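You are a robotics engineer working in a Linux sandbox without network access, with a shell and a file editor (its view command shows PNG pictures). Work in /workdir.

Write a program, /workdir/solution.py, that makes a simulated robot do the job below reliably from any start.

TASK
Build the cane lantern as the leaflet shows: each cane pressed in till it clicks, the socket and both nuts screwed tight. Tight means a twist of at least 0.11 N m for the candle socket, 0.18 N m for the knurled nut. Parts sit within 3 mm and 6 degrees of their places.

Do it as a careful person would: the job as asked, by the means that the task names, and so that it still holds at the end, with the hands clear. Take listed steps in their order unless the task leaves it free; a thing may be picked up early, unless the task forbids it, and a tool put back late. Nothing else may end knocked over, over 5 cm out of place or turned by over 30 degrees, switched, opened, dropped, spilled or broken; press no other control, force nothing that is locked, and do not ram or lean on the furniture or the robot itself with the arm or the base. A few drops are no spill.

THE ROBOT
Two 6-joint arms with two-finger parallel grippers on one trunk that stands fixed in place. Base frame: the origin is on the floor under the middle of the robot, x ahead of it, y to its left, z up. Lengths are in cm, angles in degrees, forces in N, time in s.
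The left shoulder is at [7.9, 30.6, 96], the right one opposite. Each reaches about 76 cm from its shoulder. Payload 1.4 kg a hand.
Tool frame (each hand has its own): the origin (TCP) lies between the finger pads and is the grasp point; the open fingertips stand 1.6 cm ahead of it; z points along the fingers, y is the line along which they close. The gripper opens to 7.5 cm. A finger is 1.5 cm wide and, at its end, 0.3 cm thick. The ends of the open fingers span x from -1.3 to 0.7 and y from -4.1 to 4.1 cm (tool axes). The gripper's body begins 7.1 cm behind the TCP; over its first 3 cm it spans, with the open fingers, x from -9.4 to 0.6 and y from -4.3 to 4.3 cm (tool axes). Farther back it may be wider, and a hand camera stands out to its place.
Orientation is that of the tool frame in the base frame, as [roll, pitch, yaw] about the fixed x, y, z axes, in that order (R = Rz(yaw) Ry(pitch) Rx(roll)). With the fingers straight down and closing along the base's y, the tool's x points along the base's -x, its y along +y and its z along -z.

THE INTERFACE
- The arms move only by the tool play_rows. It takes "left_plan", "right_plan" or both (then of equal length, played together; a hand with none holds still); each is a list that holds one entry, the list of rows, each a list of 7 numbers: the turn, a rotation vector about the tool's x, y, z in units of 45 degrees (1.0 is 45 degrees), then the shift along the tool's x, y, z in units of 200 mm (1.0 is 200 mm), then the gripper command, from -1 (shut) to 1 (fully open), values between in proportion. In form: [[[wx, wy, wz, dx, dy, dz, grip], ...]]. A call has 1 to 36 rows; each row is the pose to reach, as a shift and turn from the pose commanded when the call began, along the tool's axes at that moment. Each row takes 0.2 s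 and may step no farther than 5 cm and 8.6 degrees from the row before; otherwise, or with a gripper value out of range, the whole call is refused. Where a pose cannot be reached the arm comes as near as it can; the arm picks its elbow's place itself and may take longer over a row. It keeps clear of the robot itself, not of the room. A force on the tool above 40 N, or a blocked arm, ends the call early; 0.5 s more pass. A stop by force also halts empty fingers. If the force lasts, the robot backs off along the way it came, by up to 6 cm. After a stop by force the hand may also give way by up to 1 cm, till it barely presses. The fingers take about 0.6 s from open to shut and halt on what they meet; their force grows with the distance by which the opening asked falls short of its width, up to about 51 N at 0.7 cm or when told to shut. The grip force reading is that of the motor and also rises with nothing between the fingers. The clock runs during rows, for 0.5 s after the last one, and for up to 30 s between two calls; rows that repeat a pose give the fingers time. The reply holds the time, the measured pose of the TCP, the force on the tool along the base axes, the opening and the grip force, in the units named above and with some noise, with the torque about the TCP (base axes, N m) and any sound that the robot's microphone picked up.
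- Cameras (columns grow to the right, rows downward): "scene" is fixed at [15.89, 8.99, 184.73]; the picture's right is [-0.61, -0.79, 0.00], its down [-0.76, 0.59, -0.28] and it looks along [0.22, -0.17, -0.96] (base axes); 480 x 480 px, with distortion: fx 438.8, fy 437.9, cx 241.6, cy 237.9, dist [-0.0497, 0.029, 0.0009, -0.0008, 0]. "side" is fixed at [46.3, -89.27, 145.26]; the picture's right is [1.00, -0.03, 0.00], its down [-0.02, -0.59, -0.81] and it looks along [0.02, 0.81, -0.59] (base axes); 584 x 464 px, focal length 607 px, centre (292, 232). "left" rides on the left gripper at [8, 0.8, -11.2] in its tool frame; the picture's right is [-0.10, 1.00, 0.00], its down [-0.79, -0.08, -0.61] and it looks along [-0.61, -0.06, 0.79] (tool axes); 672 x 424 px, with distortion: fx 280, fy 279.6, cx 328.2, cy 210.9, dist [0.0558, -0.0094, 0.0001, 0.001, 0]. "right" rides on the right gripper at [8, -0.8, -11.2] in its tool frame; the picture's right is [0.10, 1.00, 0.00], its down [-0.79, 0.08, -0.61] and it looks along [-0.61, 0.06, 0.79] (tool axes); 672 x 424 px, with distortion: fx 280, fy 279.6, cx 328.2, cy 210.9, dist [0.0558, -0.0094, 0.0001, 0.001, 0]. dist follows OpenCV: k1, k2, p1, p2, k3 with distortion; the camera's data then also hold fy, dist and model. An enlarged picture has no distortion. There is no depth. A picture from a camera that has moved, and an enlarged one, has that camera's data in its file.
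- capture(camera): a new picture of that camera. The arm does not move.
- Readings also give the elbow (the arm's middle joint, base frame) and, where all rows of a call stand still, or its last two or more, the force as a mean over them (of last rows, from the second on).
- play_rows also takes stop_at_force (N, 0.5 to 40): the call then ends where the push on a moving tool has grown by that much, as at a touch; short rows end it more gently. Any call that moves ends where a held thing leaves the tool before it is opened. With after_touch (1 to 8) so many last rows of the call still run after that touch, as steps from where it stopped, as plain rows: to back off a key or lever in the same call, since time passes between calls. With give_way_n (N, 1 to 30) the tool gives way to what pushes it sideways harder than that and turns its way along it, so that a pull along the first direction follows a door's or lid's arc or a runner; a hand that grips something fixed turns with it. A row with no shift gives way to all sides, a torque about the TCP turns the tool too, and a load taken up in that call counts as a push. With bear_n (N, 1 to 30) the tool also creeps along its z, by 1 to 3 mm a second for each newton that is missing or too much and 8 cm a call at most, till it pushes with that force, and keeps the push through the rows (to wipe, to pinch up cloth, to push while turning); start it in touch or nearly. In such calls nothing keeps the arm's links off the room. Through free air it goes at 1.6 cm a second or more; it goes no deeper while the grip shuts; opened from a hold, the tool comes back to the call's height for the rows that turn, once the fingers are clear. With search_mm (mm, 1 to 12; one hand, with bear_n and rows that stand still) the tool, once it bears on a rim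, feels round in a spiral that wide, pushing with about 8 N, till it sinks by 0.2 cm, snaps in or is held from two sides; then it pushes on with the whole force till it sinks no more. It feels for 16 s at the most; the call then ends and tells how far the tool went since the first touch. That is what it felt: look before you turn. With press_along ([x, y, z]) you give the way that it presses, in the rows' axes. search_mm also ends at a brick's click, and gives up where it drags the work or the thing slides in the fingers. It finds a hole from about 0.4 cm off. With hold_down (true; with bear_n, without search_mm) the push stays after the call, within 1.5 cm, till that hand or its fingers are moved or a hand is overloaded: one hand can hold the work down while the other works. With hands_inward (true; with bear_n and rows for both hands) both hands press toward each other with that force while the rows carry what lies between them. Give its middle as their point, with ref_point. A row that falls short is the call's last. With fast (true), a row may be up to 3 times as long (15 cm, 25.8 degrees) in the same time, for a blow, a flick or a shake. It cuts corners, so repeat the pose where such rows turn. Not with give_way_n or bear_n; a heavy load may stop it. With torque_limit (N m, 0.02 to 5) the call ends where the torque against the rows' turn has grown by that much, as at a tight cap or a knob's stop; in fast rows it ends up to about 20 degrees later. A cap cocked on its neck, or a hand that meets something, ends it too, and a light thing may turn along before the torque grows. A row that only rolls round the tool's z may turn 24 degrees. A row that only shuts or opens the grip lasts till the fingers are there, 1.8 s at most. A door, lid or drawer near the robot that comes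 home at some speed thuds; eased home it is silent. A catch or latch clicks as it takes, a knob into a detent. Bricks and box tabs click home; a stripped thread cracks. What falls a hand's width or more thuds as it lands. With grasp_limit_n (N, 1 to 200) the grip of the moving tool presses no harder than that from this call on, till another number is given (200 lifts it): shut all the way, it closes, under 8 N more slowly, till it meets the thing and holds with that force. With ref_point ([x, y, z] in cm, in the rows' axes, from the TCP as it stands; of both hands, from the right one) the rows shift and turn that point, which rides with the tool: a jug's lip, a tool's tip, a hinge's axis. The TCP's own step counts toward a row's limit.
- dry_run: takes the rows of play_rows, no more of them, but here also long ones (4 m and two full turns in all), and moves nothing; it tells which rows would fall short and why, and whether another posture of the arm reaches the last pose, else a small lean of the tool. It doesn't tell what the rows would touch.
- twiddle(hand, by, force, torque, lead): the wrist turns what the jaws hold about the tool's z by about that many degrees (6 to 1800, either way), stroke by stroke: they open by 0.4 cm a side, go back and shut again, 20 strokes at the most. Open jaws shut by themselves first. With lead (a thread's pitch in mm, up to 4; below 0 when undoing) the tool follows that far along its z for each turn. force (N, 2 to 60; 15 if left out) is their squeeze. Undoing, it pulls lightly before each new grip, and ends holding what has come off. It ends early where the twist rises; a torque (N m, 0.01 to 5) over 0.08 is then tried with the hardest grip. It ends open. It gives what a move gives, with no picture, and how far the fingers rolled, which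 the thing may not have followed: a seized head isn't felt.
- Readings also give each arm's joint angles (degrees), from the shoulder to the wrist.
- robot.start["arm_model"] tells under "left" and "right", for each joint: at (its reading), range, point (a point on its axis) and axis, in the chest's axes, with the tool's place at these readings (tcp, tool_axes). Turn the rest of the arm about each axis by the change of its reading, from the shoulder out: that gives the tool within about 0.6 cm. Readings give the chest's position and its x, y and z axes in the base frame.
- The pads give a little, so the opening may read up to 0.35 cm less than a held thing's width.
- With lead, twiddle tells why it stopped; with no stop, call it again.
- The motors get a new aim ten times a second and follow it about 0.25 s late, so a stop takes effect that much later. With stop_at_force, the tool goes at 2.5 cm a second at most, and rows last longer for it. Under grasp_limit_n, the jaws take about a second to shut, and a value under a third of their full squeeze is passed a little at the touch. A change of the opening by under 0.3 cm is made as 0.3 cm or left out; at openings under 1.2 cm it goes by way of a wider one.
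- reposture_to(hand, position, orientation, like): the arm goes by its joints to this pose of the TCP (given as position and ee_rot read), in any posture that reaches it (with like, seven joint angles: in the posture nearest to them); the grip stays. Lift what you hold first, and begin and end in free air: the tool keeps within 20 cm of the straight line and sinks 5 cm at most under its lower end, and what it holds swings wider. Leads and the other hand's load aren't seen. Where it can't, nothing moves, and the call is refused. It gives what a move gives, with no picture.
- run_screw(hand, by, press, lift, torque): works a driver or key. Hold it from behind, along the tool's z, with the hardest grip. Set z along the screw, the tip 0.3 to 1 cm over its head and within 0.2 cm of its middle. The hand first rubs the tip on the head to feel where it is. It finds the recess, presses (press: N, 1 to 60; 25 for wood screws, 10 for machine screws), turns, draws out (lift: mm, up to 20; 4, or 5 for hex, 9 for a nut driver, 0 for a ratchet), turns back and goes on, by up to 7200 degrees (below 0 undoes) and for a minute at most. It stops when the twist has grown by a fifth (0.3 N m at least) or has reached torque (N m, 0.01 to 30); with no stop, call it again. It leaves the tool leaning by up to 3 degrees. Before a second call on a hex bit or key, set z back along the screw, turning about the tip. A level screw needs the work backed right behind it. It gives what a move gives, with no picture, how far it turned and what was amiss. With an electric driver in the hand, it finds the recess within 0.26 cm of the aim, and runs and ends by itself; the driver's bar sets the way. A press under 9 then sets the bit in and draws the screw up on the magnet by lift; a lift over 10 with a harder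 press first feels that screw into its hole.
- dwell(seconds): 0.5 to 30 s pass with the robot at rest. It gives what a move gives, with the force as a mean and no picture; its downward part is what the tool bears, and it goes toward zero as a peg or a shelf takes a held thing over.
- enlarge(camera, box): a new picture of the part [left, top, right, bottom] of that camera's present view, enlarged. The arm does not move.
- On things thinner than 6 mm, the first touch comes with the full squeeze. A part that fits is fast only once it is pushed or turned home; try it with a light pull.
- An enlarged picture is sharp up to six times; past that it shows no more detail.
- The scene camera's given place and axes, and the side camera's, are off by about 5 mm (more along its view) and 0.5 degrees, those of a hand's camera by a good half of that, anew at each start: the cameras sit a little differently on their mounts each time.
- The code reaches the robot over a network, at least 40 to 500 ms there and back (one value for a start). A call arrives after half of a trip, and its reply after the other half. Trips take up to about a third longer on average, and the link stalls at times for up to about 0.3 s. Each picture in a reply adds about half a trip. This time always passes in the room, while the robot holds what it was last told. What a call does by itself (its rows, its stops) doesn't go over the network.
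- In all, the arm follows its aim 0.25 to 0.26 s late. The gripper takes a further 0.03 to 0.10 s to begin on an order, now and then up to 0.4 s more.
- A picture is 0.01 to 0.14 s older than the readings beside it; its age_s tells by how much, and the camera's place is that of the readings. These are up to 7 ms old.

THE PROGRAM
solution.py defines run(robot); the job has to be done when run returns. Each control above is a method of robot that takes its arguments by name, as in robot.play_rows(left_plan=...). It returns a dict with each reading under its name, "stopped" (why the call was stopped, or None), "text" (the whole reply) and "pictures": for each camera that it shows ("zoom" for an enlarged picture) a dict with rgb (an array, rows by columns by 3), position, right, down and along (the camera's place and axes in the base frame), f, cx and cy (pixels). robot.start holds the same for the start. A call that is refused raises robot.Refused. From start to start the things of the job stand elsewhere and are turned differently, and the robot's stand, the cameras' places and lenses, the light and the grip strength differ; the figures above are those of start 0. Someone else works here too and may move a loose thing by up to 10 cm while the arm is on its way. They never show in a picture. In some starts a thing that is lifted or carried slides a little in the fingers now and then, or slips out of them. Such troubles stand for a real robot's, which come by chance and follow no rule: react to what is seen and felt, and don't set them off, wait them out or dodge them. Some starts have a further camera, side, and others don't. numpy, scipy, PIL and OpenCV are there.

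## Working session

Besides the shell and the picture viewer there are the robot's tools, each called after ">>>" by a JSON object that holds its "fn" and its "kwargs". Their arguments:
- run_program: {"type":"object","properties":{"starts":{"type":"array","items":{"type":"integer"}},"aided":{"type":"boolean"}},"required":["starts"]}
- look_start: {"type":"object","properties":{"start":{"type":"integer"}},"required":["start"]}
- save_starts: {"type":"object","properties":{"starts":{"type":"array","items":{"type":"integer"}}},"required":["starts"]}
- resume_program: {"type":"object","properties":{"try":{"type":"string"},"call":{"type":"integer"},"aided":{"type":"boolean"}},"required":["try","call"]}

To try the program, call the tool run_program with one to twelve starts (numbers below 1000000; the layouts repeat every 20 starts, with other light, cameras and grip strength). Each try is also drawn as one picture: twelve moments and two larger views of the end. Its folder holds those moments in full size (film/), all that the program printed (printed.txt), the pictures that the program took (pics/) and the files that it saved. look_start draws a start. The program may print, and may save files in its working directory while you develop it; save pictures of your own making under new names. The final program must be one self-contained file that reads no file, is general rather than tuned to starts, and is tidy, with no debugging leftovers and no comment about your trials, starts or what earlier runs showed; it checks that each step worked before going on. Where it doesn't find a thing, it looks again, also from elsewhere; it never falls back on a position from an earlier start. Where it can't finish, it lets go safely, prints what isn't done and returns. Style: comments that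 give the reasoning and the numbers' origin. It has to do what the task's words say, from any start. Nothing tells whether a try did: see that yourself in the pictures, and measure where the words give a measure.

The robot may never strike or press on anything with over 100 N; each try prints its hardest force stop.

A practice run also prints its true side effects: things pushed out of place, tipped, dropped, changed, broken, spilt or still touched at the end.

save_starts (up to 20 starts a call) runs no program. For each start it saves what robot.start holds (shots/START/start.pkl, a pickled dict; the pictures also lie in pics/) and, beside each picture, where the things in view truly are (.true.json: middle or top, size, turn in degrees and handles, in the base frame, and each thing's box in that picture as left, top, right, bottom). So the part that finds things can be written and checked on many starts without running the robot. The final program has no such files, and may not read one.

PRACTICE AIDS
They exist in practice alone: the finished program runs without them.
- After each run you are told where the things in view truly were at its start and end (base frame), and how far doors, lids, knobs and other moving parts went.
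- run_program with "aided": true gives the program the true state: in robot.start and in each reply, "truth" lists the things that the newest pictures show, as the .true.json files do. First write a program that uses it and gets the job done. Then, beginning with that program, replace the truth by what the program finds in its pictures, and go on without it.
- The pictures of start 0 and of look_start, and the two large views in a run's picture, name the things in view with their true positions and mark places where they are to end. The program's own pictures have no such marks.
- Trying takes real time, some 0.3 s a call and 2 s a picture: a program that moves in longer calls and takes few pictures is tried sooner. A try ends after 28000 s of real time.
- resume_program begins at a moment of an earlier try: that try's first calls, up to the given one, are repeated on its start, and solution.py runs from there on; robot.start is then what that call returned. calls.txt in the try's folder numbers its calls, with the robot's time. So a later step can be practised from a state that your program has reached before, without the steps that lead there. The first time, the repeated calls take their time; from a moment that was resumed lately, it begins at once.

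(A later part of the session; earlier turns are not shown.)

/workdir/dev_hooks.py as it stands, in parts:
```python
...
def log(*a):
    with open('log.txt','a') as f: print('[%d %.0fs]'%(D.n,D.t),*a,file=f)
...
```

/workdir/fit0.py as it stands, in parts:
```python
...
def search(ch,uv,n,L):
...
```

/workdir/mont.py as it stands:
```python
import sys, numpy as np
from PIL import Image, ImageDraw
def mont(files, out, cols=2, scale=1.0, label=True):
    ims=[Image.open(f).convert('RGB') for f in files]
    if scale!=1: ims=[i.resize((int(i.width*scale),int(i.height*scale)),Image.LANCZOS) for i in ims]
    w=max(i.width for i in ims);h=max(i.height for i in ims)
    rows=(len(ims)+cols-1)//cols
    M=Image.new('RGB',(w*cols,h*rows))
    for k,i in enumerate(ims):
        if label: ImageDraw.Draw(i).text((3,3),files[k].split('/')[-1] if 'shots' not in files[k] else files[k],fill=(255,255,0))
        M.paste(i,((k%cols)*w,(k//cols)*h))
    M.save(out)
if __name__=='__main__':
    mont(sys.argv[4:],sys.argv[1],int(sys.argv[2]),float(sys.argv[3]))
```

View /workdir/tmp/m.png

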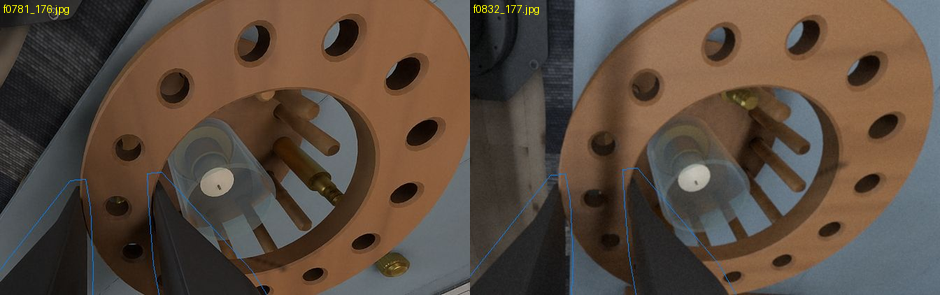

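```bash
cd /workdir; L=runs/036_start79/log.txt; n=$(grep -n "STEP 18" $L|head -1|cut -d: -f1); sed -n "$((n)),$((n+90))p" $L|cut -c1-200 | grep -v "steer"
```

```text
[740 1228s] === STEP 18 the ring
[742 1233s]    fit f0742_159.jpg r7.8 sup 0.94 n 355 step [-0.2   0.08  0.03  0.07  0.08  0.05]
[742 1233s]   spot ring [36.03 31.31 74.14] yaw -11.5 tilt 0.1 TRUE [36.7, 31.0] z[74.0, 75.4] yaw -89.0 tilt 0
[742 1233s] approach> left ring [36.18 25.11 76.  ] heading 1 lean 0
[745 1240s]    fit f0745_160.jpg r7.8 sup 0.98 n 338 step [ 0.09 -0.17  0.08  0.04  0.16 -0.1 ]
[745 1240s]   spot ring [36.09 31.12 74.18] yaw -11.6 tilt 0.2 TRUE [36.7, 31.0] z[74.0, 75.4] yaw -89.0 tilt 0
[751 1248s]   grip (0, 200) width 3.23
[752 1250s] lower_into> left ring [31.6   0.83 83.6 ] heading -37 lean 0
[754 1255s]    fit f0754_161.jpg r7.8 sup 0.80 n 45 step [-0.01 -0.18 -0.02 -0.01 -0.07 -1.57]
[754 1255s]    fit f0754_162.jpg r7.8 sup 0.80 n 45 step [-0.01 -0.18 -0.02 -0.01 -0.07 -1.57]
[754 1255s]    fit f0754_163.jpg r7.8 sup 0.80 n 45 step [-0.01 -0.18 -0.02 -0.01 -0.07 -1.56]
[754 1255s]    fit f0754_164.jpg r7.8 sup 0.80 n 46 step [ 0.03 -0.2  -0.07  0.01 -0.06  6.26]
[754 1255s]    fit f0754_165.jpg r7.8 sup 0.62 n 45 step [-0.03 -0.18  0.06  0.01 -0.    2.35]
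[754 1255s]    fit f0754_166.jpg r7.8 sup 0.60 n 47 step [ 0.05 -0.18  0.04 -0.    0.01  1.02]
[754 1255s]    fit f0754_167.jpg r7.8 sup 0.68 n 40 step [-0.06 -0.17  0.09 -0.    0.01  0.33]
[754 1255s]   spot foot [35.34  5.59 74.03] yaw -0.1 tilt 0.1 TRUE [35.5, 5.5] z[74.0, 84.0] yaw -179.0 tilt 0
[757 1259s]    fit f0757_168.jpg r7.8 sup 0.97 n 322 step [-0.01 -0.05  0.16 -0.54  3.16  1.25]
[757 1259s]    fit f0757_169.jpg r7.8 sup 0.97 n 322 step [-0.01 -0.05  0.18 -0.62  3.23  1.23]
[757 1259s]   look_in_hand ring sup 0.97 [32.34  5.56 85.72] yaw -52.9 tilt 3.5 pinch [-0.01 -0.04  1.71] mid 0.00 TRUE [32.5, 5.3] z[84.6, 87.3] yaw -131.0 tilt 4
[760 1263s]    fit f0760_170.jpg r7.8 sup 0.64 n 64 step [ 0.14  0.13  0.01 -0.03 -0.03  0.19]
[760 1263s]    fit f0760_171.jpg r7.8 sup 0.64 n 64 step [ 0.14  0.13  0.01 -0.03 -0.03  0.19]
[760 1263s]    fit f0760_172.jpg r7.8 sup 0.64 n 64 step [ 0.14  0.13  0.01 -0.03 -0.03  0.19]
[760 1263s]    fit f0760_173.jpg r7.8 sup 0.55 n 66 step [ 0.1   0.16  0.12 -0.02 -0.01 -4.24]
[760 1263s]    fit f0760_174.jpg r7.8 sup 0.46 n 59 step [ 0.16  0.1   0.04  0.   -0.    1.28]
[760 1263s]    fit f0760_175.jpg r7.8 sup 0.55 n 66 step [ 0.12  0.14 -0.02  0.02  0.    3.25]
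[760 1263s]    fit f0760_176.jpg r7.8 sup 0.74 n 50 step [ 0.18  0.06 -0.01  0.03 -0.07  5.64]
[760 1263s]   spot foot [35.49  5.69 74.1 ] yaw 21.5 tilt 0.1 TRUE [35.5, 5.5] z[74.0, 84.0] yaw -179.0 tilt 0
[763 1266s]    fit f0763_177.jpg r7.8 sup 0.64 n 39 step [-0.12  0.02  0.03 -0.01 -0.01 -2.37]
[763 1266s]    fit f0763_178.jpg r7.8 sup 0.65 n 40 step [-0.12  0.02  0.04 -0.01  0.01 -2.63]
[763 1266s]    fit f0763_179.jpg r7.8 sup 0.66 n 41 step [-0.12  0.02  0.04 -0.01  0.01 -2.78]
[763 1266s]    fit f0763_180.jpg r7.8 sup 0.59 n 44 step [-0.12  0.    0.03  0.   -0.03  0.33]
[763 1266s]    fit f0763_181.jpg r7.8 sup 1.00 n 25 step [-0.12  0.04  0.07 -0.    0.    1.45]
[763 1266s]   spot foot [35.36  5.67 74.18] yaw 31.0 tilt 0.0 TRUE [35.5, 5.5] z[74.0, 84.0] yaw -179.0 tilt 0
[769 1273s]   press 3 z 84.28 miss [-0.06 -0.07  0.04 -0.01  0.42 -0.22] F [-1.8, 1.3, 2.9]
[770 1275s]   press 5 z 84.23 miss [-0.1  -0.13 -0.   -0.2   0.68 -0.14] F [0.0, 0.9, 3.4]
[771 1276s]   press 5 z 84.12 miss [-0.1  -0.12  0.09 -0.2   0.68 -0.14] F [-1.5, 1.0, 4.8]
[771 1276s]   sink ring 2.44
[780 1287s]   press 3 z 84.23 miss [ 0.03 -0.06  0.06 -0.01  0.06  0.09] F [1.0, -0.7, 1.8]
[781 1288s]   press 5 z 84.19 miss [ 0.01 -0.08  0.09 -0.12  0.26 -0.03] F [0.8, -0.8, 4.3]
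[781 1288s]   sink ring 2.51
[787 1296s]   press 3 z 84.45 miss [-0.01 -0.12 -0.1  -0.39  0.2   0.06] F [0.2, -1.0, 0.5]
[788 1297s]   press 5 z 84.24 miss [-0.04 -0.17  0.05 -0.48  0.27 -0.04] F [1.6, -2.8, 4.8]
[788 1297s]   sink ring 2.51
[794 1304s]   press 3 z 84.27 miss [ 0.01 -0.07  0.05 -0.23 -0.26 -0.02] F [-1.3, 1.1, 1.1]
[795 1306s]   press 5 z 84.22 miss [-0.01 -0.1   0.07 -0.31 -0.21 -0.12] F [-0.2, 0.2, 3.7]
[795 1306s]   sink ring 2.52
[804 1316s]   press 3 z 84.22 miss [-0.07 -0.15  0.03 -0.04  0.21 -0.12] F [-1.9, 1.3, 1.7]
[805 1318s]   press 5 z 84.15 miss [-0.06 -0.14  0.06 -0.11  0.26 -0.12] F [-0.8, 1.0, 4.7]
[805 1318s]   sink ring 2.44
```

```bash
cd /workdir; python3 mont.py tmp/m.png 2 0.9 runs/036_start79/f0754_161.jpg runs/036_start79/f0760_170.jpg runs/036_start79/f0763_177.jpg runs/036_start79/f0757_168.jpg;  L=runs/036_start63/log.txt; n=$(grep -n "STEP 18" $L|head -1|cut -d: -f1); sed -n "$((n)),$((n+70))p" $L|cut -c1-200 | grep -v "steer" | grep -vE "press"
```

```text
[911 1508s] === STEP 18 the ring
[913 1512s]    fit f0913_184.jpg r7.8 sup 1.00 n 382 step [ 0.05  0.02 -0.09  0.03 -0.03 -0.23]
[913 1512s]   spot ring [55.24  9.39 73.7 ] yaw -4.5 tilt 0.0 TRUE [55.9, 9.3] z[74.0, 75.4] yaw -82.0 tilt 0
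[913 1512s] approach> left ring [50.88  4.98 75.77] heading -43 lean 10
[916 1520s]    fit f0916_185.jpg r7.8 sup 0.95 n 336 step [-0.07 -0.16  0.04  0.09 -0.06  0.05]
[916 1520s]   spot ring [55.16  9.24 73.83] yaw -4.4 tilt 0.1 TRUE [55.9, 9.3] z[74.0, 75.4] yaw -82.0 tilt 0
[922 1529s]   grip (0, 200) width 3.22
[923 1531s] lower_into> left ring [30.03  3.18 83.37] heading -65 lean 10
[925 1536s]    fit f0925_186.jpg r7.8 sup 1.00 n 22 step [-0.02  0.03  0.13  0.   -0.03 -0.  ]
[925 1536s]   spot foot [35.74  5.62 73.92] yaw 179.3 tilt 0.0 TRUE [36.3, 5.5] z[74.0, 84.0] yaw -1.0 tilt 0
[928 1540s]    fit f0928_187.jpg r7.8 sup 0.98 n 318 step [-0.01 -0.06  0.01  0.01 -0.03  1.94]
[928 1540s]    fit f0928_188.jpg r7.8 sup 0.98 n 318 step [-0.01 -0.06  0.01  0.01 -0.03  1.94]
[928 1540s]   look_in_hand ring sup 0.98 [32.7   8.36 85.89] yaw -28.1 tilt 0.2 pinch [ 0.14 -0.04  1.68] mid 0.02 TRUE [33.3, 8.1] z[85.9, 87.3] yaw -106.0 tilt 0
[931 1544s]    fit f0931_189.jpg r7.8 sup 0.68 n 72 step [-0.06  0.03 -0.01  0.01 -0.07 -1.26]
[931 1544s]    fit f0931_190.jpg r7.8 sup 0.68 n 72 step [-0.06  0.03 -0.01  0.01 -0.07 -1.26]
[931 1544s]    fit f0931_191.jpg r7.8 sup 0.68 n 72 step [-0.06  0.03 -0.01  0.01 -0.07 -1.26]
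[931 1544s]    fit f0931_192.jpg r7.8 sup 0.41 n 76 step [-0.06  0.01 -0.02 -0.    0.   -1.55]
[931 1544s]    fit f0931_193.jpg r7.8 sup 0.67 n 70 step [-0.05 -0.03  0.06  0.04 -0.09 -8.78]
[931 1544s]    fit f0931_194.jpg r7.8 sup 0.41 n 79 step [-0.08  0.06 -0.11  0.   -0.02  4.08]
[931 1544s]    fit f0931_195.jpg r7.8 sup 0.53 n 47 step [-0.05  0.03 -0.03  0.    0.04 -1.08]
[931 1544s]   spot foot [35.8   5.59 73.78] yaw 178.1 tilt 0.1 TRUE [36.3, 5.5] z[74.0, 84.0] yaw -1.0 tilt 0
[934 1547s]    fit f0934_196.jpg r7.8 sup 0.72 n 50 step [ 0.01  0.03 -0.02  0.02 -0.05  0.04]
[934 1547s]    fit f0934_197.jpg r7.8 sup 0.72 n 50 step [ 0.01  0.03 -0.02  0.02 -0.05  0.04]
[934 1547s]    fit f0934_198.jpg r7.8 sup 0.72 n 50 step [ 0.01  0.03 -0.02  0.02 -0.05  0.04]
[934 1547s]    fit f0934_199.jpg r7.8 sup 0.57 n 56 step [ 0.02 -0.01  0.05 -0.03  0.06  0.56]
[934 1547s]    fit f0934_200.jpg r7.8 sup 0.72 n 50 step [ 0.02 -0.02  0.05  0.04 -0.07 -7.64]
[934 1547s]    fit f0934_201.jpg r7.8 sup 0.51 n 63 step [ 0.    0.04 -0.06 -0.01  0.02  2.8 ]
[934 1547s]    fit f0934_202.jpg r7.8 sup 0.76 n 33 step [ 0.02 -0.    0.03  0.    0.01  0.16]
[934 1547s]   spot foot [35.78  5.59 73.82] yaw -165.8 tilt 0.0 TRUE [36.3, 5.5] z[74.0, 84.0] yaw -1.0 tilt 0
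[942 1558s]   sink ring 2.44
[951 1569s]   sink ring 2.40
[960 1581s]   sink ring 2.45
```

View /workdir/tmp/m.png

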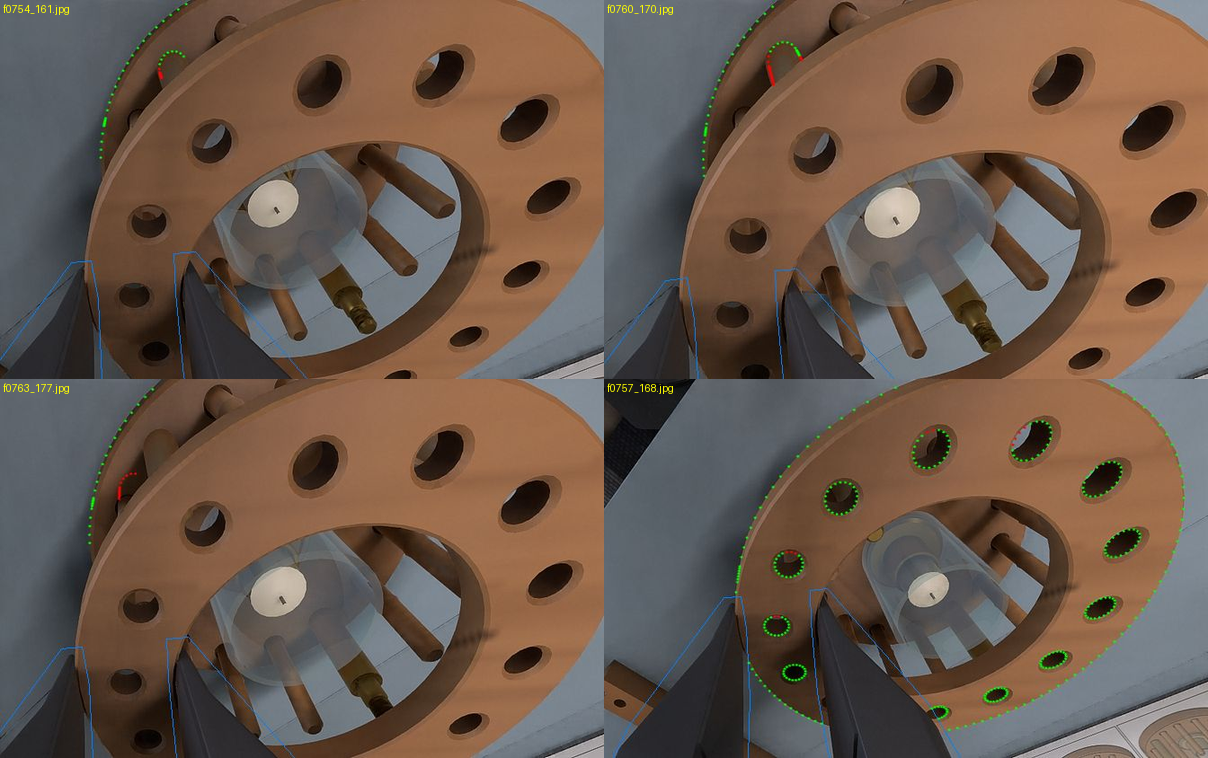

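```bash
cd /workdir; L=runs/036_start77/log.txt; n=$(grep -n "STEP 18" $L|head -1|cut -d: -f1); sed -n "$((n)),$((n+150))p" $L|cut -c1-180 | grep -v "steer" | grep -vE "press" | awk '!/fit f/ || !seen[$1]++' | head -70
```

```text
[854 1573s] === STEP 18 the ring
[856 1578s]    fit f0856_174.jpg r7.8 sup 0.95 n 355 step [-0.    0.07  0.01  0.07 -0.    0.07]
[856 1578s]   spot ring [43.22 21.4  73.82] yaw -6.2 tilt 0.1 TRUE [42.4, 20.7] z[74.0, 75.4] yaw -84.0 tilt 0
[856 1578s] approach> left ring [45.24 27.26 75.71] heading -19 lean 0
[859 1585s]    fit f0859_175.jpg r7.8 sup 0.96 n 355 step [ 0.05 -0.11 -0.04  0.09  0.   -0.14]
[859 1585s]   spot ring [43.26 21.28 73.77] yaw -6.3 tilt 0.1 TRUE [42.4, 20.7] z[74.0, 75.4] yaw -84.0 tilt 0
[865 1594s]   grip (0, 200) width 3.26
[866 1596s] lower_into> left ring [44.78  9.64 83.31] heading -29 lean 0
[868 1600s]    fit f0868_176.jpg r7.8 sup 0.76 n 93 step [ 0.12 -0.01  0.19 -0.04 -0.03  0.36]
[868 1600s]   spot foot [41.83  4.32 74.05] yaw 70.9 tilt 0.0 TRUE [40.9, 3.8] z[74.0, 84.0] yaw -94.0 tilt 0
[871 1606s]    fit f0871_183.jpg r7.8 sup 0.95 n 325 step [ 0.02  0.03 -0.03  0.2   0.34 -2.71]
[871 1606s]   look_in_hand ring sup 0.95 [42.02 10.24 85.71] yaw -4.0 tilt 0.8 pinch [-0.09  0.02  1.53] mid -0.02 TRUE [41.1, 9.7] z[85.7, 87.4] yaw -82.0 tilt 1
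[874 1611s]    fit f0874_185.jpg r7.8 sup 0.78 n 74 step [-0.1  -0.03  0.23  0.01 -0.01 -0.19]
[874 1611s]   spot foot [41.82  4.21 74.03] yaw 63.6 tilt 0.0 TRUE [40.9, 3.8] z[74.0, 84.0] yaw -94.0 tilt 0
[877 1614s]    fit f0877_189.jpg r7.8 sup 0.96 n 57 step [ 0.01 -0.02  0.22 -0.   -0.01 -0.05]
[877 1614s]   spot foot [41.84  4.21 74.03] yaw 63.6 tilt 0.0 TRUE [40.9, 3.8] z[74.0, 84.0] yaw -94.0 tilt 0
[883 1623s]   sink ring 2.17
[892 1636s]   sink ring 2.03
[904 1653s]   sink ring 2.04
[912 1665s]   sink ring 2.07
[922 1681s]   sink ring -0.15
[922 1681s]   lower_into height -0.15
[924 1684s]   grip (4.6,) width 4.56
[926 1686s]   after ring TRUE [40.9, 3.8] z[81.6, 83.0] yaw -93.0 tilt 0 TRUE [40.9, 3.8] z[74.0, 84.0] yaw -93.0 tilt 0
[926 1686s] CHECKPOINT 18 call 926
[926 1686s] === STEP 19 starting nut 1
[929 1699s]    fit f0929_190.jpg r1.3 sup 1.00 n 42 step [ 0.46  0.18 -0.19 -0.02  0.   -0.  ]
[929 1699s]   spot nut 1 [65.87 -9.36 73.62] yaw -0.0 tilt 0.0 
[931 1705s]    fit f0931_191.jpg r1.3 sup 0.98 n 42 step [-0.02  0.03 -0.2  -0.01  0.    0.  ]
[931 1705s]   spot nut 1 [65.85 -9.33 73.61] yaw 0.0 tilt 0.0 
[931 1705s] approach> right nut 1 [65.28 -9.56 75.89] heading 23 lean 38
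[934 1714s]    fit f0934_192.jpg r1.3 sup 1.00 n 44 step [-0.01  0.03 -0.41 -0.01 -0.    0.  ]
[934 1714s]   spot nut 1 [65.84 -9.29 73.4 ] yaw 0.0 tilt 0.0 
[940 1723s]   grip (0, 30) width 2.48
[943 1729s]    fit f0943_193.jpg r1.3 sup 0.91 n 23 step [ 0.07 -0.    0.05  0.11  0.1  -0.16]
[943 1729s]   look_in_hand nut 1 sup 0.91 [ 45.83 -14.81  75.53] yaw 0.2 tilt 0.8 pinch [ 0.18 -0.01  1.49] mid -0.01 
[951 1740s]   grip (4.0,) width 3.98
[954 1748s]    fit f0954_195.jpg r1.3 sup 0.77 n 48 step [ 0.2  -0.21 -0.01 -0.03 -0.02 -0.  ]
[954 1748s]   spot nut 1 [ 46.5  -14.75  73.8 ] yaw 0.2 tilt 0.0 
[954 1748s] approach> right nut 1 [ 46.5  -14.75  75.86] heading 23 lean 0
[957 1758s]    fit f0957_198.jpg r1.3 sup 0.90 n 48 step [-0.16  0.17 -0.03  0.   -0.    0.  ]
[957 1758s]   spot nut 1 [ 46.34 -14.58  73.78] yaw 0.2 tilt 0.0 
[963 1767s]   grip (0, 30) width 2.45
[964 1769s] lower_into> right nut 1 [39.08 -1.34 84.86] heading -259 lean 0
[966 1775s]    fit f0966_199.jpg r7.8 sup 0.86 n 317 step [ 0.07 -0.    0.07 -0.13  0.04 -0.99]
[966 1775s]   spot foot [41.87  4.27 73.88] yaw 62.6 tilt 0.1 TRUE [40.9, 3.8] z[74.0, 84.0] yaw -93.0 tilt 0
[969 1781s]    fit f0969_200.jpg r1.3 sup 1.00 n 23 step [ 0.    0.    0.05 -0.01  0.35 -0.  ]
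[969 1781s]   look_in_hand nut 1 sup 1.00 [ 41.88 -13.08  81.07] yaw 78.2 tilt 0.3 pinch [-0.17 -0.    1.49] mid -0.00 
[972 1786s]    fit f0972_202.jpg r7.8 sup 0.86 n 310 step [ 0.04  0.03  0.09 -0.08 -0.03  0.06]
[972 1786s]   spot foot [41.87  4.32 73.9 ] yaw 62.6 tilt 0.1 TRUE [40.9, 3.8] z[74.0, 84.0] yaw -93.0 tilt 0
[975 1790s]    fit f0975_203.jpg r7.8 sup 0.86 n 304 step [ 0.    0.04  0.03 -0.02 -0.01 -0.03]
[975 1790s]   spot foot [41.83  4.33 73.84] yaw 62.6 tilt 0.0 TRUE [40.9, 3.8] z[74.0, 84.0] yaw -93.0 tilt 0
[983 1801s]   sounded nut 1 [ 0.67 -0.08 -1.11]
```

```bash
cd /workdir; cat > t41.py <<'E'
import re,glob,sys,numpy as np
for d in sorted(glob.glob('runs/%s_start*'%sys.argv[1])):
    step=None;prev=None;out=[]
    for l in open(d+'/log.txt'):
        m=re.search(r'=== STEP (\d+)',l)
        if m: step=int(m.group(1))
        m=re.search(r'spot foot \[(.*?)\] yaw (\S+) .*TRUE \[(.*?)\] z.* yaw (\S+) tilt',l)
        if m:
            y=float(m.group(2));t=float(m.group(4));p=np.array([float(v) for v in m.group(3).split(',')])
            if prev and (abs((t-prev[0]+180)%360-180)>=4 or np.linalg.norm(p-prev[1])>0.6): out.append('s%d:%d°,%.1fcm'%(step,(t-prev[0]+180)%360-180,np.linalg.norm(p-prev[1])))
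            prev=(t,p)
    print(d[-2:],' '.join(out))
E
python3 t41.py 036; python3 t41.py 032; L=runs/036_start75/log.txt; n=$(grep -n "^\[849 " $L|head -1|cut -d: -f1); sed -n "$((n-22)),$((n+14))p" $L|cut -c1-190
```

```text
60 s2:15°,22.2cm
61 s2:68°,12.0cm
62 s2:53°,14.6cm
63 s2:107°,22.1cm
66 s2:-50°,33.2cm
71 s2:-63°,18.2cm
74 s2:-59°,9.2cm
75 s2:85°,9.7cm
76 s2:-41°,10.8cm
77 s2:3°,6.9cm
78 s2:-11°,8.3cm
79 s2:-19°,15.8cm
30 s2:30°,18.6cm
31 s2:-48°,18.5cm
32 s2:-3°,18.0cm
33 
35 s2:99°,10.7cm
37 s2:4°,6.3cm
39 s2:-19°,19.6cm s23:6°,1.0cm s23:8°,1.7cm
42 s2:-112°,15.2cm
43 s2:107°,24.7cm
54 s2:-60°,9.4cm
56 s2:-39°,12.2cm
58 s2:-7°,3.2cm
[828 1444s] lower_into> left nut 1 [44.2  -5.36 85.11] heading 22 lean 20
[830 1450s]    fit f0830_176.jpg r7.8 sup 0.89 n 413 step [-0.1  -0.12  0.09  0.38  0.06  0.07]
[830 1450s]   spot foot [38.41 -5.1  74.04] yaw 180.0 tilt 0.4 TRUE [39.5, -5.6] z[74.0, 84.0] yaw -1.0 tilt 0
[833 1455s]    fit f0833_177.jpg r1.3 sup 1.00 n 16 step [ 0.11  0.    0.06 -0.   -0.41  0.  ]
[833 1455s]    fit f0833_178.jpg r1.3 sup 1.00 n 16 step [ 0.09 -0.    0.1  -0.01 -1.15  0.01]
[833 1455s]   look_in_hand nut 1 sup 1.00 [44.57 -2.03 85.99] yaw 22.4 tilt 0.9 pinch [ 0.19 -0.04  1.56] mid -0.04 
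[836 1460s]    fit f0836_179.jpg r7.8 sup 0.95 n 241 step [-0.17  0.32  0.09  0.05 -0.11 -0.01]
[836 1460s]   spot foot [38.59 -5.42 74.05] yaw 180.0 tilt 0.1 TRUE [39.5, -5.6] z[74.0, 84.0] yaw -1.0 tilt 0
[837 1461s]   steer z 85.13 miss [ 0.05  0.23 -0.12 -0.05 -0.18  0.  ]
[838 1462s]   steer z 84.83 miss [ 0.07  0.    0.01 -0.13 -0.22 -0.02]
[839 1462s]    fit f0839_180.jpg r7.8 sup 0.97 n 225 step [-0.18  0.21  0.18  0.03 -0.14 -0.03]
[839 1462s]   spot foot [38.77 -5.63 74.13] yaw 179.9 tilt 0.1 TRUE [39.5, -5.6] z[74.0, 84.0] yaw -1.0 tilt 0
[840 1464s]   steer z 84.72 miss [ 0.13 -0.02 -0.03 -0.26 -0.3   0.14]
[841 1465s]   steer z 84.44 miss [-0.09  0.02 -0.34  0.19  0.08  0.03]
[842 1466s]   steer z 84.16 miss [-0.12  0.03 -0.09  0.18  0.08  0.03]
[843 1468s]   steer z 83.88 miss [-0.16  0.04  0.14  0.13 -0.05 -0.  ]
[844 1469s]   steer z 83.60 miss [-0.11  0.02  0.43  0.12 -0.04  0.  ]
[845 1470s]   press 3 z 83.92 miss [-0.16  0.02  0.03  0.09  0.05  0.  ] F [0.4, 0.9, 3.3]
[846 1472s]   steer z 85.16 miss [-0.25  0.11 -0.32  0.43  0.3  -0.07]
[846 1472s]   sounded nut 1 [ 0.13  0.01 -0.21]
[847 1474s]   steer z 84.82 miss [ 1.37 -1.42  1.54 -3.53 -3.8  -0.06]
[848 1475s]   steer z 84.47 miss [ 0.34 -0.38 -0.32 -0.53 -0.77 -0.33]
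[849 1476s]    play_rows {'stopped': 'stopped in row 2 (left hand): the force on the tool passed its limit at 40 N (the readings are from after the stop); the commanded pose is now the measu
[849 1476s] recover> SETBACK Setback('a move was cut short') [('right', None, 2.23, None), ('left', 'nut 1', 2.48, 'stopped in row 2 (left hand): the force on the tool passed its limit at 40
[850 1478s]    play_rows {'stops so far': '1, the hardest at 40 N'}
[850 1478s]   grip (0,) width 2.48
[851 1483s]    play_rows {'stops so far': '1, the hardest at 40 N'}
[852 1486s]    play_rows {'stops so far': '1, the hardest at 40 N'}
[853 1486s]    fit f0853_181.jpg r1.3 sup 0.72 n 18 step [-0.1  -0.03  0.16  0.09  2.34 -0.09]
[853 1486s]    fit f0853_182.jpg r1.3 sup 0.77 n 22 step [-0.07 -0.01  0.17 -0.2   6.75  0.17]
[853 1486s]   look_in_hand nut 1 sup 0.72 [64.7  26.86 83.24] yaw 0.6 tilt 7.2 pinch [ 0.23 -0.06  1.5 ] mid -0.05 
[854 1488s]    play_rows {'stops so far': '1, the hardest at 40 N'}
[854 1488s]   steer z 74.95 miss [ 3.48 -0.81  8.14 -1.92 -9.07  0.37]
[855 1490s]    play_rows {'stops so far': '1, the hardest at 40 N'}
[855 1490s]   steer z 74.54 miss [ 3.86 -0.67  7.6  -1.43 -9.26 -0.21]
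[856 1494s]    play_rows {'stops so far': '1, the hardest at 40 N'}
[856 1494s]   steer z 82.04 miss [-0.05 -0.07  0.69 -0.22 -1.21 -0.  ]
```

```bash
cd /workdir; cat t33.py; python3 t33.py runs/036_start75 840 851; sed -n 844,852p runs/036_start75/calls.txt | cut -c1-400
```

```text
from lib import *
run,lo,hi=sys.argv[1],int(sys.argv[2]),int(sys.argv[3])
for side,n,q0,qc,qr,q,k in pickle.load(open('runs/%s/plays.pkl'%run,'rb')):
    if lo<=n<=hi: print(n,side,'cmd',qc[-1].round(1),'q',q)
844 1468.6 s play_rows
845 1470.5 s play_rows
846 1472.5 s play_rows
847 1473.8 s play_rows
848 1474.9 s play_rows
849 1476.5 s play_rows
850 1477.6 s play_rows
851 1483.3 s play_rows
852 1485.8 s play_rowsTraceback (most recent call last):
  File "/workdir/t33.py", line 3, in <module>
    for side,n,q0,qc,qr,q,k in pickle.load(open('runs/%s/plays.pkl'%run,'rb')):
                                           ~~~~^^^^^^^^^^^^^^^^^^^^^^^^^^^^^^
FileNotFoundError: [Errno 2] No such file or directory: 'runs/runs/036_start75/plays.pkl'
```

```bash
cd /workdir; python3 t33.py 036_start75 836 851; cat lib.py; python3 - <<'E'
import pickle
s=pickle.load(open('/workdir/shots/0/start.pkl','rb'))
print(s['arm_model']['left'])
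E
```

```text
837 left cmd [ 44.3  64.4  28.6  74.6 104.9  62.5] q [ 44.1  63.1  31.2  73.4 105.   62.3]
838 left cmd [ 44.4  64.9  28.   74.7 104.9  62.6] q [ 44.3  63.6  30.6  73.4 105.   62.3]
840 left cmd [ 44.1  62.5  33.1  72.2 104.8  62.3] q [ 44.   61.5  35.1  71.  104.9  62.3]
841 left cmd [ 44.1  62.5  33.6  71.9 104.8  62.3] q [ 44.1  61.6  36.3  70.3 105.   62.3]
842 left cmd [ 44.1  62.3  34.6  71.1 104.8  62.3] q [ 44.1  61.3  36.9  69.9 105.   62.3]
843 left cmd [ 44.1  62.2  35.5  70.3 104.8  62.3] q [ 44.1  60.8  37.9  69.3 105.   62.3]
844 left cmd [ 44.1  62.   36.4  69.5 104.8  62.3] q [ 44.1  60.9  37.7  69.3 105.   62.3]
845 left cmd [ 44.1  63.3  36.   71.  104.7  62.2] q [ 44.1  61.   37.7  69.3 105.   62.3]
846 left cmd [ 44.1  63.2  30.7  74.1 104.8  62.3] q [ 44.1  61.9  33.9  72.6 105.   62.3]
847 left cmd [ 44.2  70.6  17.   80.3 104.8  62.4] q [ 44.2  66.2  22.8  73.6 105.   62.4]
848 left cmd [ 44.2  68.8  21.4  77.7 104.8  62.4] q [ 44.2  66.6  26.8  73.5 105.   62. ]
849 left cmd [ 44.2  69.   20.7  78.7 104.8  62.5] q [ 44.1  66.5  29.   73.6 105.   61.8]
850 left cmd [ 44.1  66.5  28.8  73.7 105.   61.9] q [ 44.1  66.1  28.5  73.2 105.   61.9]
851 left cmd [ 2.2 65.2 24.9 66.  88.3 -0.2] q [ 2.2 65.6 28.5 65.  86.7  1. ]
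import glob,pickle,sys,time,json,os
for _f in sorted(glob.glob('/workdir/src/[a-x]_*.py')): exec(compile(open(_f).read(),_f,'exec'))
np.set_printoptions(precision=2,suppress=True,linewidth=160)
def overlay(fit,im=None):
    im=fit.view.rgb[...,::-1].copy() if im is None else im
    for c in fit.view.fingers:
        p=fit.view.project(c);cv2.polylines(im,[np.int32(p[ConvexHull(p).vertices])],True,(255,128,0),1)
    if hasattr(fit,'on_edge'):
      for p,o in zip(fit.pixels,fit.on_edge): cv2.circle(im,tuple(np.int32(p*16)),12,(0,255,0) if o else (0,0,255),-1,cv2.LINE_AA,4)
    return im
class FakeRobot:
    def __init__(s,st): s.start=st
def scatter(series,xr,yr,title='',size=(440,300)):
    im=np.full((size[1],size[0],3),255,np.uint8);X=lambda x:int((x-xr[0])/(xr[1]-xr[0])*size[0]);Y=lambda y:int((yr[1]-y)/(yr[1]-yr[0])*size[1])
    cv2.line(im,(0,Y(0)),(size[0],Y(0)),(150,)*3);cv2.line(im,(X(0),0),(X(0),size[1]),(150,)*3);cv2.rectangle(im,(0,0),(size[0]-1,size[1]-1),(0,0,0))
    for (xs,ys),c in zip(series,[(255,0,0),(0,0,255),(0,160,0),(0,0,0)]):
        for x,y in zip(xs,ys): cv2.circle(im,(X(x),Y(y)),2,c,-1)
    cv2.putText(im,'%s x%s y%s'%(title,xr,yr),(4,14),0,.45,(0,0,0));return im
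def loadpic(base):
    p=json.load(open(base+'.json'));p['rgb']=cv2.imread(base+'.png')[...,::-1].copy();return p
def scene_set(run,n):
    d='/workdir/runs/%s/pics/'%run
    return [View(loadpic(d+'%03d_scene'%n))]+[View(loadpic(d+'%03d_zoom'%k)) for k in range(n+1,n+9)]
{'at': [-16.55, 6.66, 0.0, 101.7, 71.25, 90.71, -16.27], 'range': [[-148.0, 173.0], [-88.0, 118.0], [0.0, 0.0], [2.0, 175.0], [-88.0, 88.0], [2.0, 178.0], [-118.0, 118.0]], 'point': [[6.0, 30.0, -4.09], [7.92, 30.57, 0.0], [7.92, 30.57, 0.0], [10.85, 31.44, 26.22], [34.95, 38.6, 24.2], [38.79, 39.74, 16.83], [35.01, 38.67, 13.27]], 'axis': [[0.0, 0.0, -1.0], [-0.2848, 0.9586, 0.0], [0.0, 0.0, 0.0], [-0.2848, 0.9586, 0.0], [-0.2848, 0.9586, 0.0], [0.9586, 0.2848, 0.0068], [-0.003, -0.0138, 0.9999]], 'slides': [False, False, False, False, False, False, False], 'tcp': [30.65, 38.82, 0.16], 'tool_axes': [[-1.0, -0.0048, -0.0031], [-0.0049, 0.9999, 0.0138], [0.003, 0.0138, -0.9999]]}
```

```bash
cd /workdir; L=runs/036_start60/log.txt; n=$(grep -n "^\[523 " $L|head -1|cut -d: -f1); sed -n "$((n-14)),$((n+10))p" $L|cut -c1-260; python3 t33.py 036_start60 520 524; grep -n "left the tool" runs/0*/log.txt | cut -c1-200; ls runs/036_start60/pics | tail -5
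```

```text
[509 869s]   steer z 74.70 miss [-0.17 -0.04  0.13  0.1   0.23  0.04]
[510 870s]   grip (2.2,) width 2.15
[512 872s]   after cane 1 TRUE [34.4, 8.6] z[74.6, 82.8] yaw 18.0 tilt 0 TRUE [38.7, 4.3] z[74.0, 84.0] yaw 109.0 tilt 0
[512 872s] CHECKPOINT 06 call 512
[512 872s] === STEP 7 cane 2
[512 872s] approach> right cane 2 [ 43.23 -39.5   82.81] heading -61 lean 20
[515 880s]    fit f0515_108.jpg r9.9 sup 0.94 n 404 step [-0.02  0.08  0.03 -0.4   0.18  0.14]
[515 880s]   spot right rack [ 49.07 -39.83  74.04] yaw -1.0 tilt 0.4 
[517 883s]   steer z 83.92 miss [-0.3   0.77 -0.49  0.29  0.42  0.5 ]
[518 884s]   steer z 82.92 miss [-0.09  0.25 -0.25  0.14 -0.01  0.11]
[519 885s]   steer z 82.32 miss [-0.12  0.15 -0.14  0.05 -0.05  0.1 ]
[520 886s]   steer z 81.92 miss [-0.05  0.15 -0.07  0.05 -0.04  0.1 ]
[521 887s]   grip (0, 200) width 0.75
[522 890s] lower_into> right cane 2 [33.83  5.82 82.81] heading 62 lean 20
[523 895s]    play_rows {'stopped': 'stopped in row 21 (right hand): the held thing left the tool; the commanded pose is now the measured one', 'heard': 'thud, thud', 'stopped in row 21 (right hand)': 'the held thing left the tool; the commanded pose is now th
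[523 895s] recover> SETBACK Setback('a move was cut short') [('right', 'cane 2', 0.0, 'stopped in row 21 (right hand): the held thing left the tool; the commanded pose is now the measured one'), ('left', None, 4.17, None)] attempt>fit_cane>lower_into>look_ahea
[524 896s]   grip (0,) width 0.0
[525 897s]   grip (2.2,) width 2.21
[526 899s] approach> right cane 2 [ 47.05 -39.48  82.81] heading -68 lean 20
[529 907s]    fit f0529_109.jpg r9.9 sup 0.94 n 340 step [ 0.   -0.01 -0.05 -0.41  0.16  0.11]
[529 907s]   spot right rack [ 49.08 -39.84  73.95] yaw -0.9 tilt 0.4 
[531 910s]   steer z 83.82 miss [ 0.11  0.02  0.17  0.15 -0.24  0.24]
[532 912s]   steer z 82.82 miss [-0.09  0.05 -0.05  0.11 -0.13  0.21]
[533 913s]   steer z 82.22 miss [-0.03  0.06 -0.12  0.03  0.05  0.04]
[534 914s]   steer z 81.82 miss [ 0.02  0.02 -0.04  0.13  0.1  -0.06]
520 right cmd [-11.8  26.7 106.4  33.6 105.4  40.9] q [-10.9  26.3 107.6  33.2 105.2  41.4]
521 right cmd [-11.8  26.7 106.4  33.6 105.4  40.9] q [-10.9  26.4 107.6  33.2 105.4  41.4]
522 right cmd [-10.8  23.  103.7  40.6 105.4  41.4] q [-10.3  22.9 105.7  39.6 105.3  41.8]
523 right cmd [ 50.5  12.3 100.1  49.3  85.5 -17.9] q [44.2 13.4 99.3 49.9 87.7 -9.6]
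524 right cmd [44.2 13.4 99.3 49.9 87.8 -9.6] q [44.2 13.4 99.3 49.9 87.7 -9.6]
runs/029_start0/log.txt:229:[965 1688s]    play_rows {'stopped': 'stopped in row 2 (left hand): the held thing left the tool; the commanded pose is now the measured one', 'stopped in row 2 (left hand)
runs/032_start39/log.txt:1516:[1386 2429s]    play_rows {'stopped': 'stopped in row 3 (left hand): the held thing left the tool; the commanded pose is now the measured one', 'stopped in row 3 (left ha
runs/036_start60/log.txt:75:[85 181s]    play_rows {'stopped': 'stopped in row 8 (left hand): the held thing left the tool; the commanded pose is now the measured one', 'stopped in row 8 (left hand)':
runs/036_start60/log.txt:76:[85 181s] recover> SETBACK Setback('a move was cut short') [('right', None, 7.5, None), ('left', 'ring', 0.0, 'stopped in row 8 (left hand): the held thing left the tool; t
runs/036_start60/log.txt:531:[523 895s]    play_rows {'stopped': 'stopped in row 21 (right hand): the held thing left the tool; the commanded pose is now the measured one', 'heard': 'thud, thud', 'sto
runs/036_start60/log.txt:532:[523 895s] recover> SETBACK Setback('a move was cut short') [('right', 'cane 2', 0.0, 'stopped in row 21 (right hand): the held thing left the tool; the commanded pose is 
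runs/036_start62/log.txt:79:[83 173s]    play_rows {'stopped': 'stopped in row 6 (right hand): the held thing left the tool; the commanded pose is now the measured one', 'stopped in row 6 (right hand)
runs/036_start62/log.txt:80:[83 173s] recover> SETBACK Setback('a move was cut short') [('right', 'nut 2', 0.06, 'stopped in row 6 (right hand): the held thing left the tool; the commanded pose is now
runs/036_start78/log.txt:955:[916 1737s]    play_rows {'stopped': 'stopped in row 2 (left hand): the held thing left the tool; the commanded pose is now the measured one', 'stopped in row 2 (left hand
runs/036_start78/log.txt:957:[916 1737s] recover> SETBACK Lost('the nut 1 is not where it was') [('right', None, 2.16, None), ('left', 'nut 1', 0.05, 'stopped in row 2 (left hand): the held thing left
705_zoom.png
708_zoom.json
708_zoom.png
724_zoom.json
724_zoom.png
```

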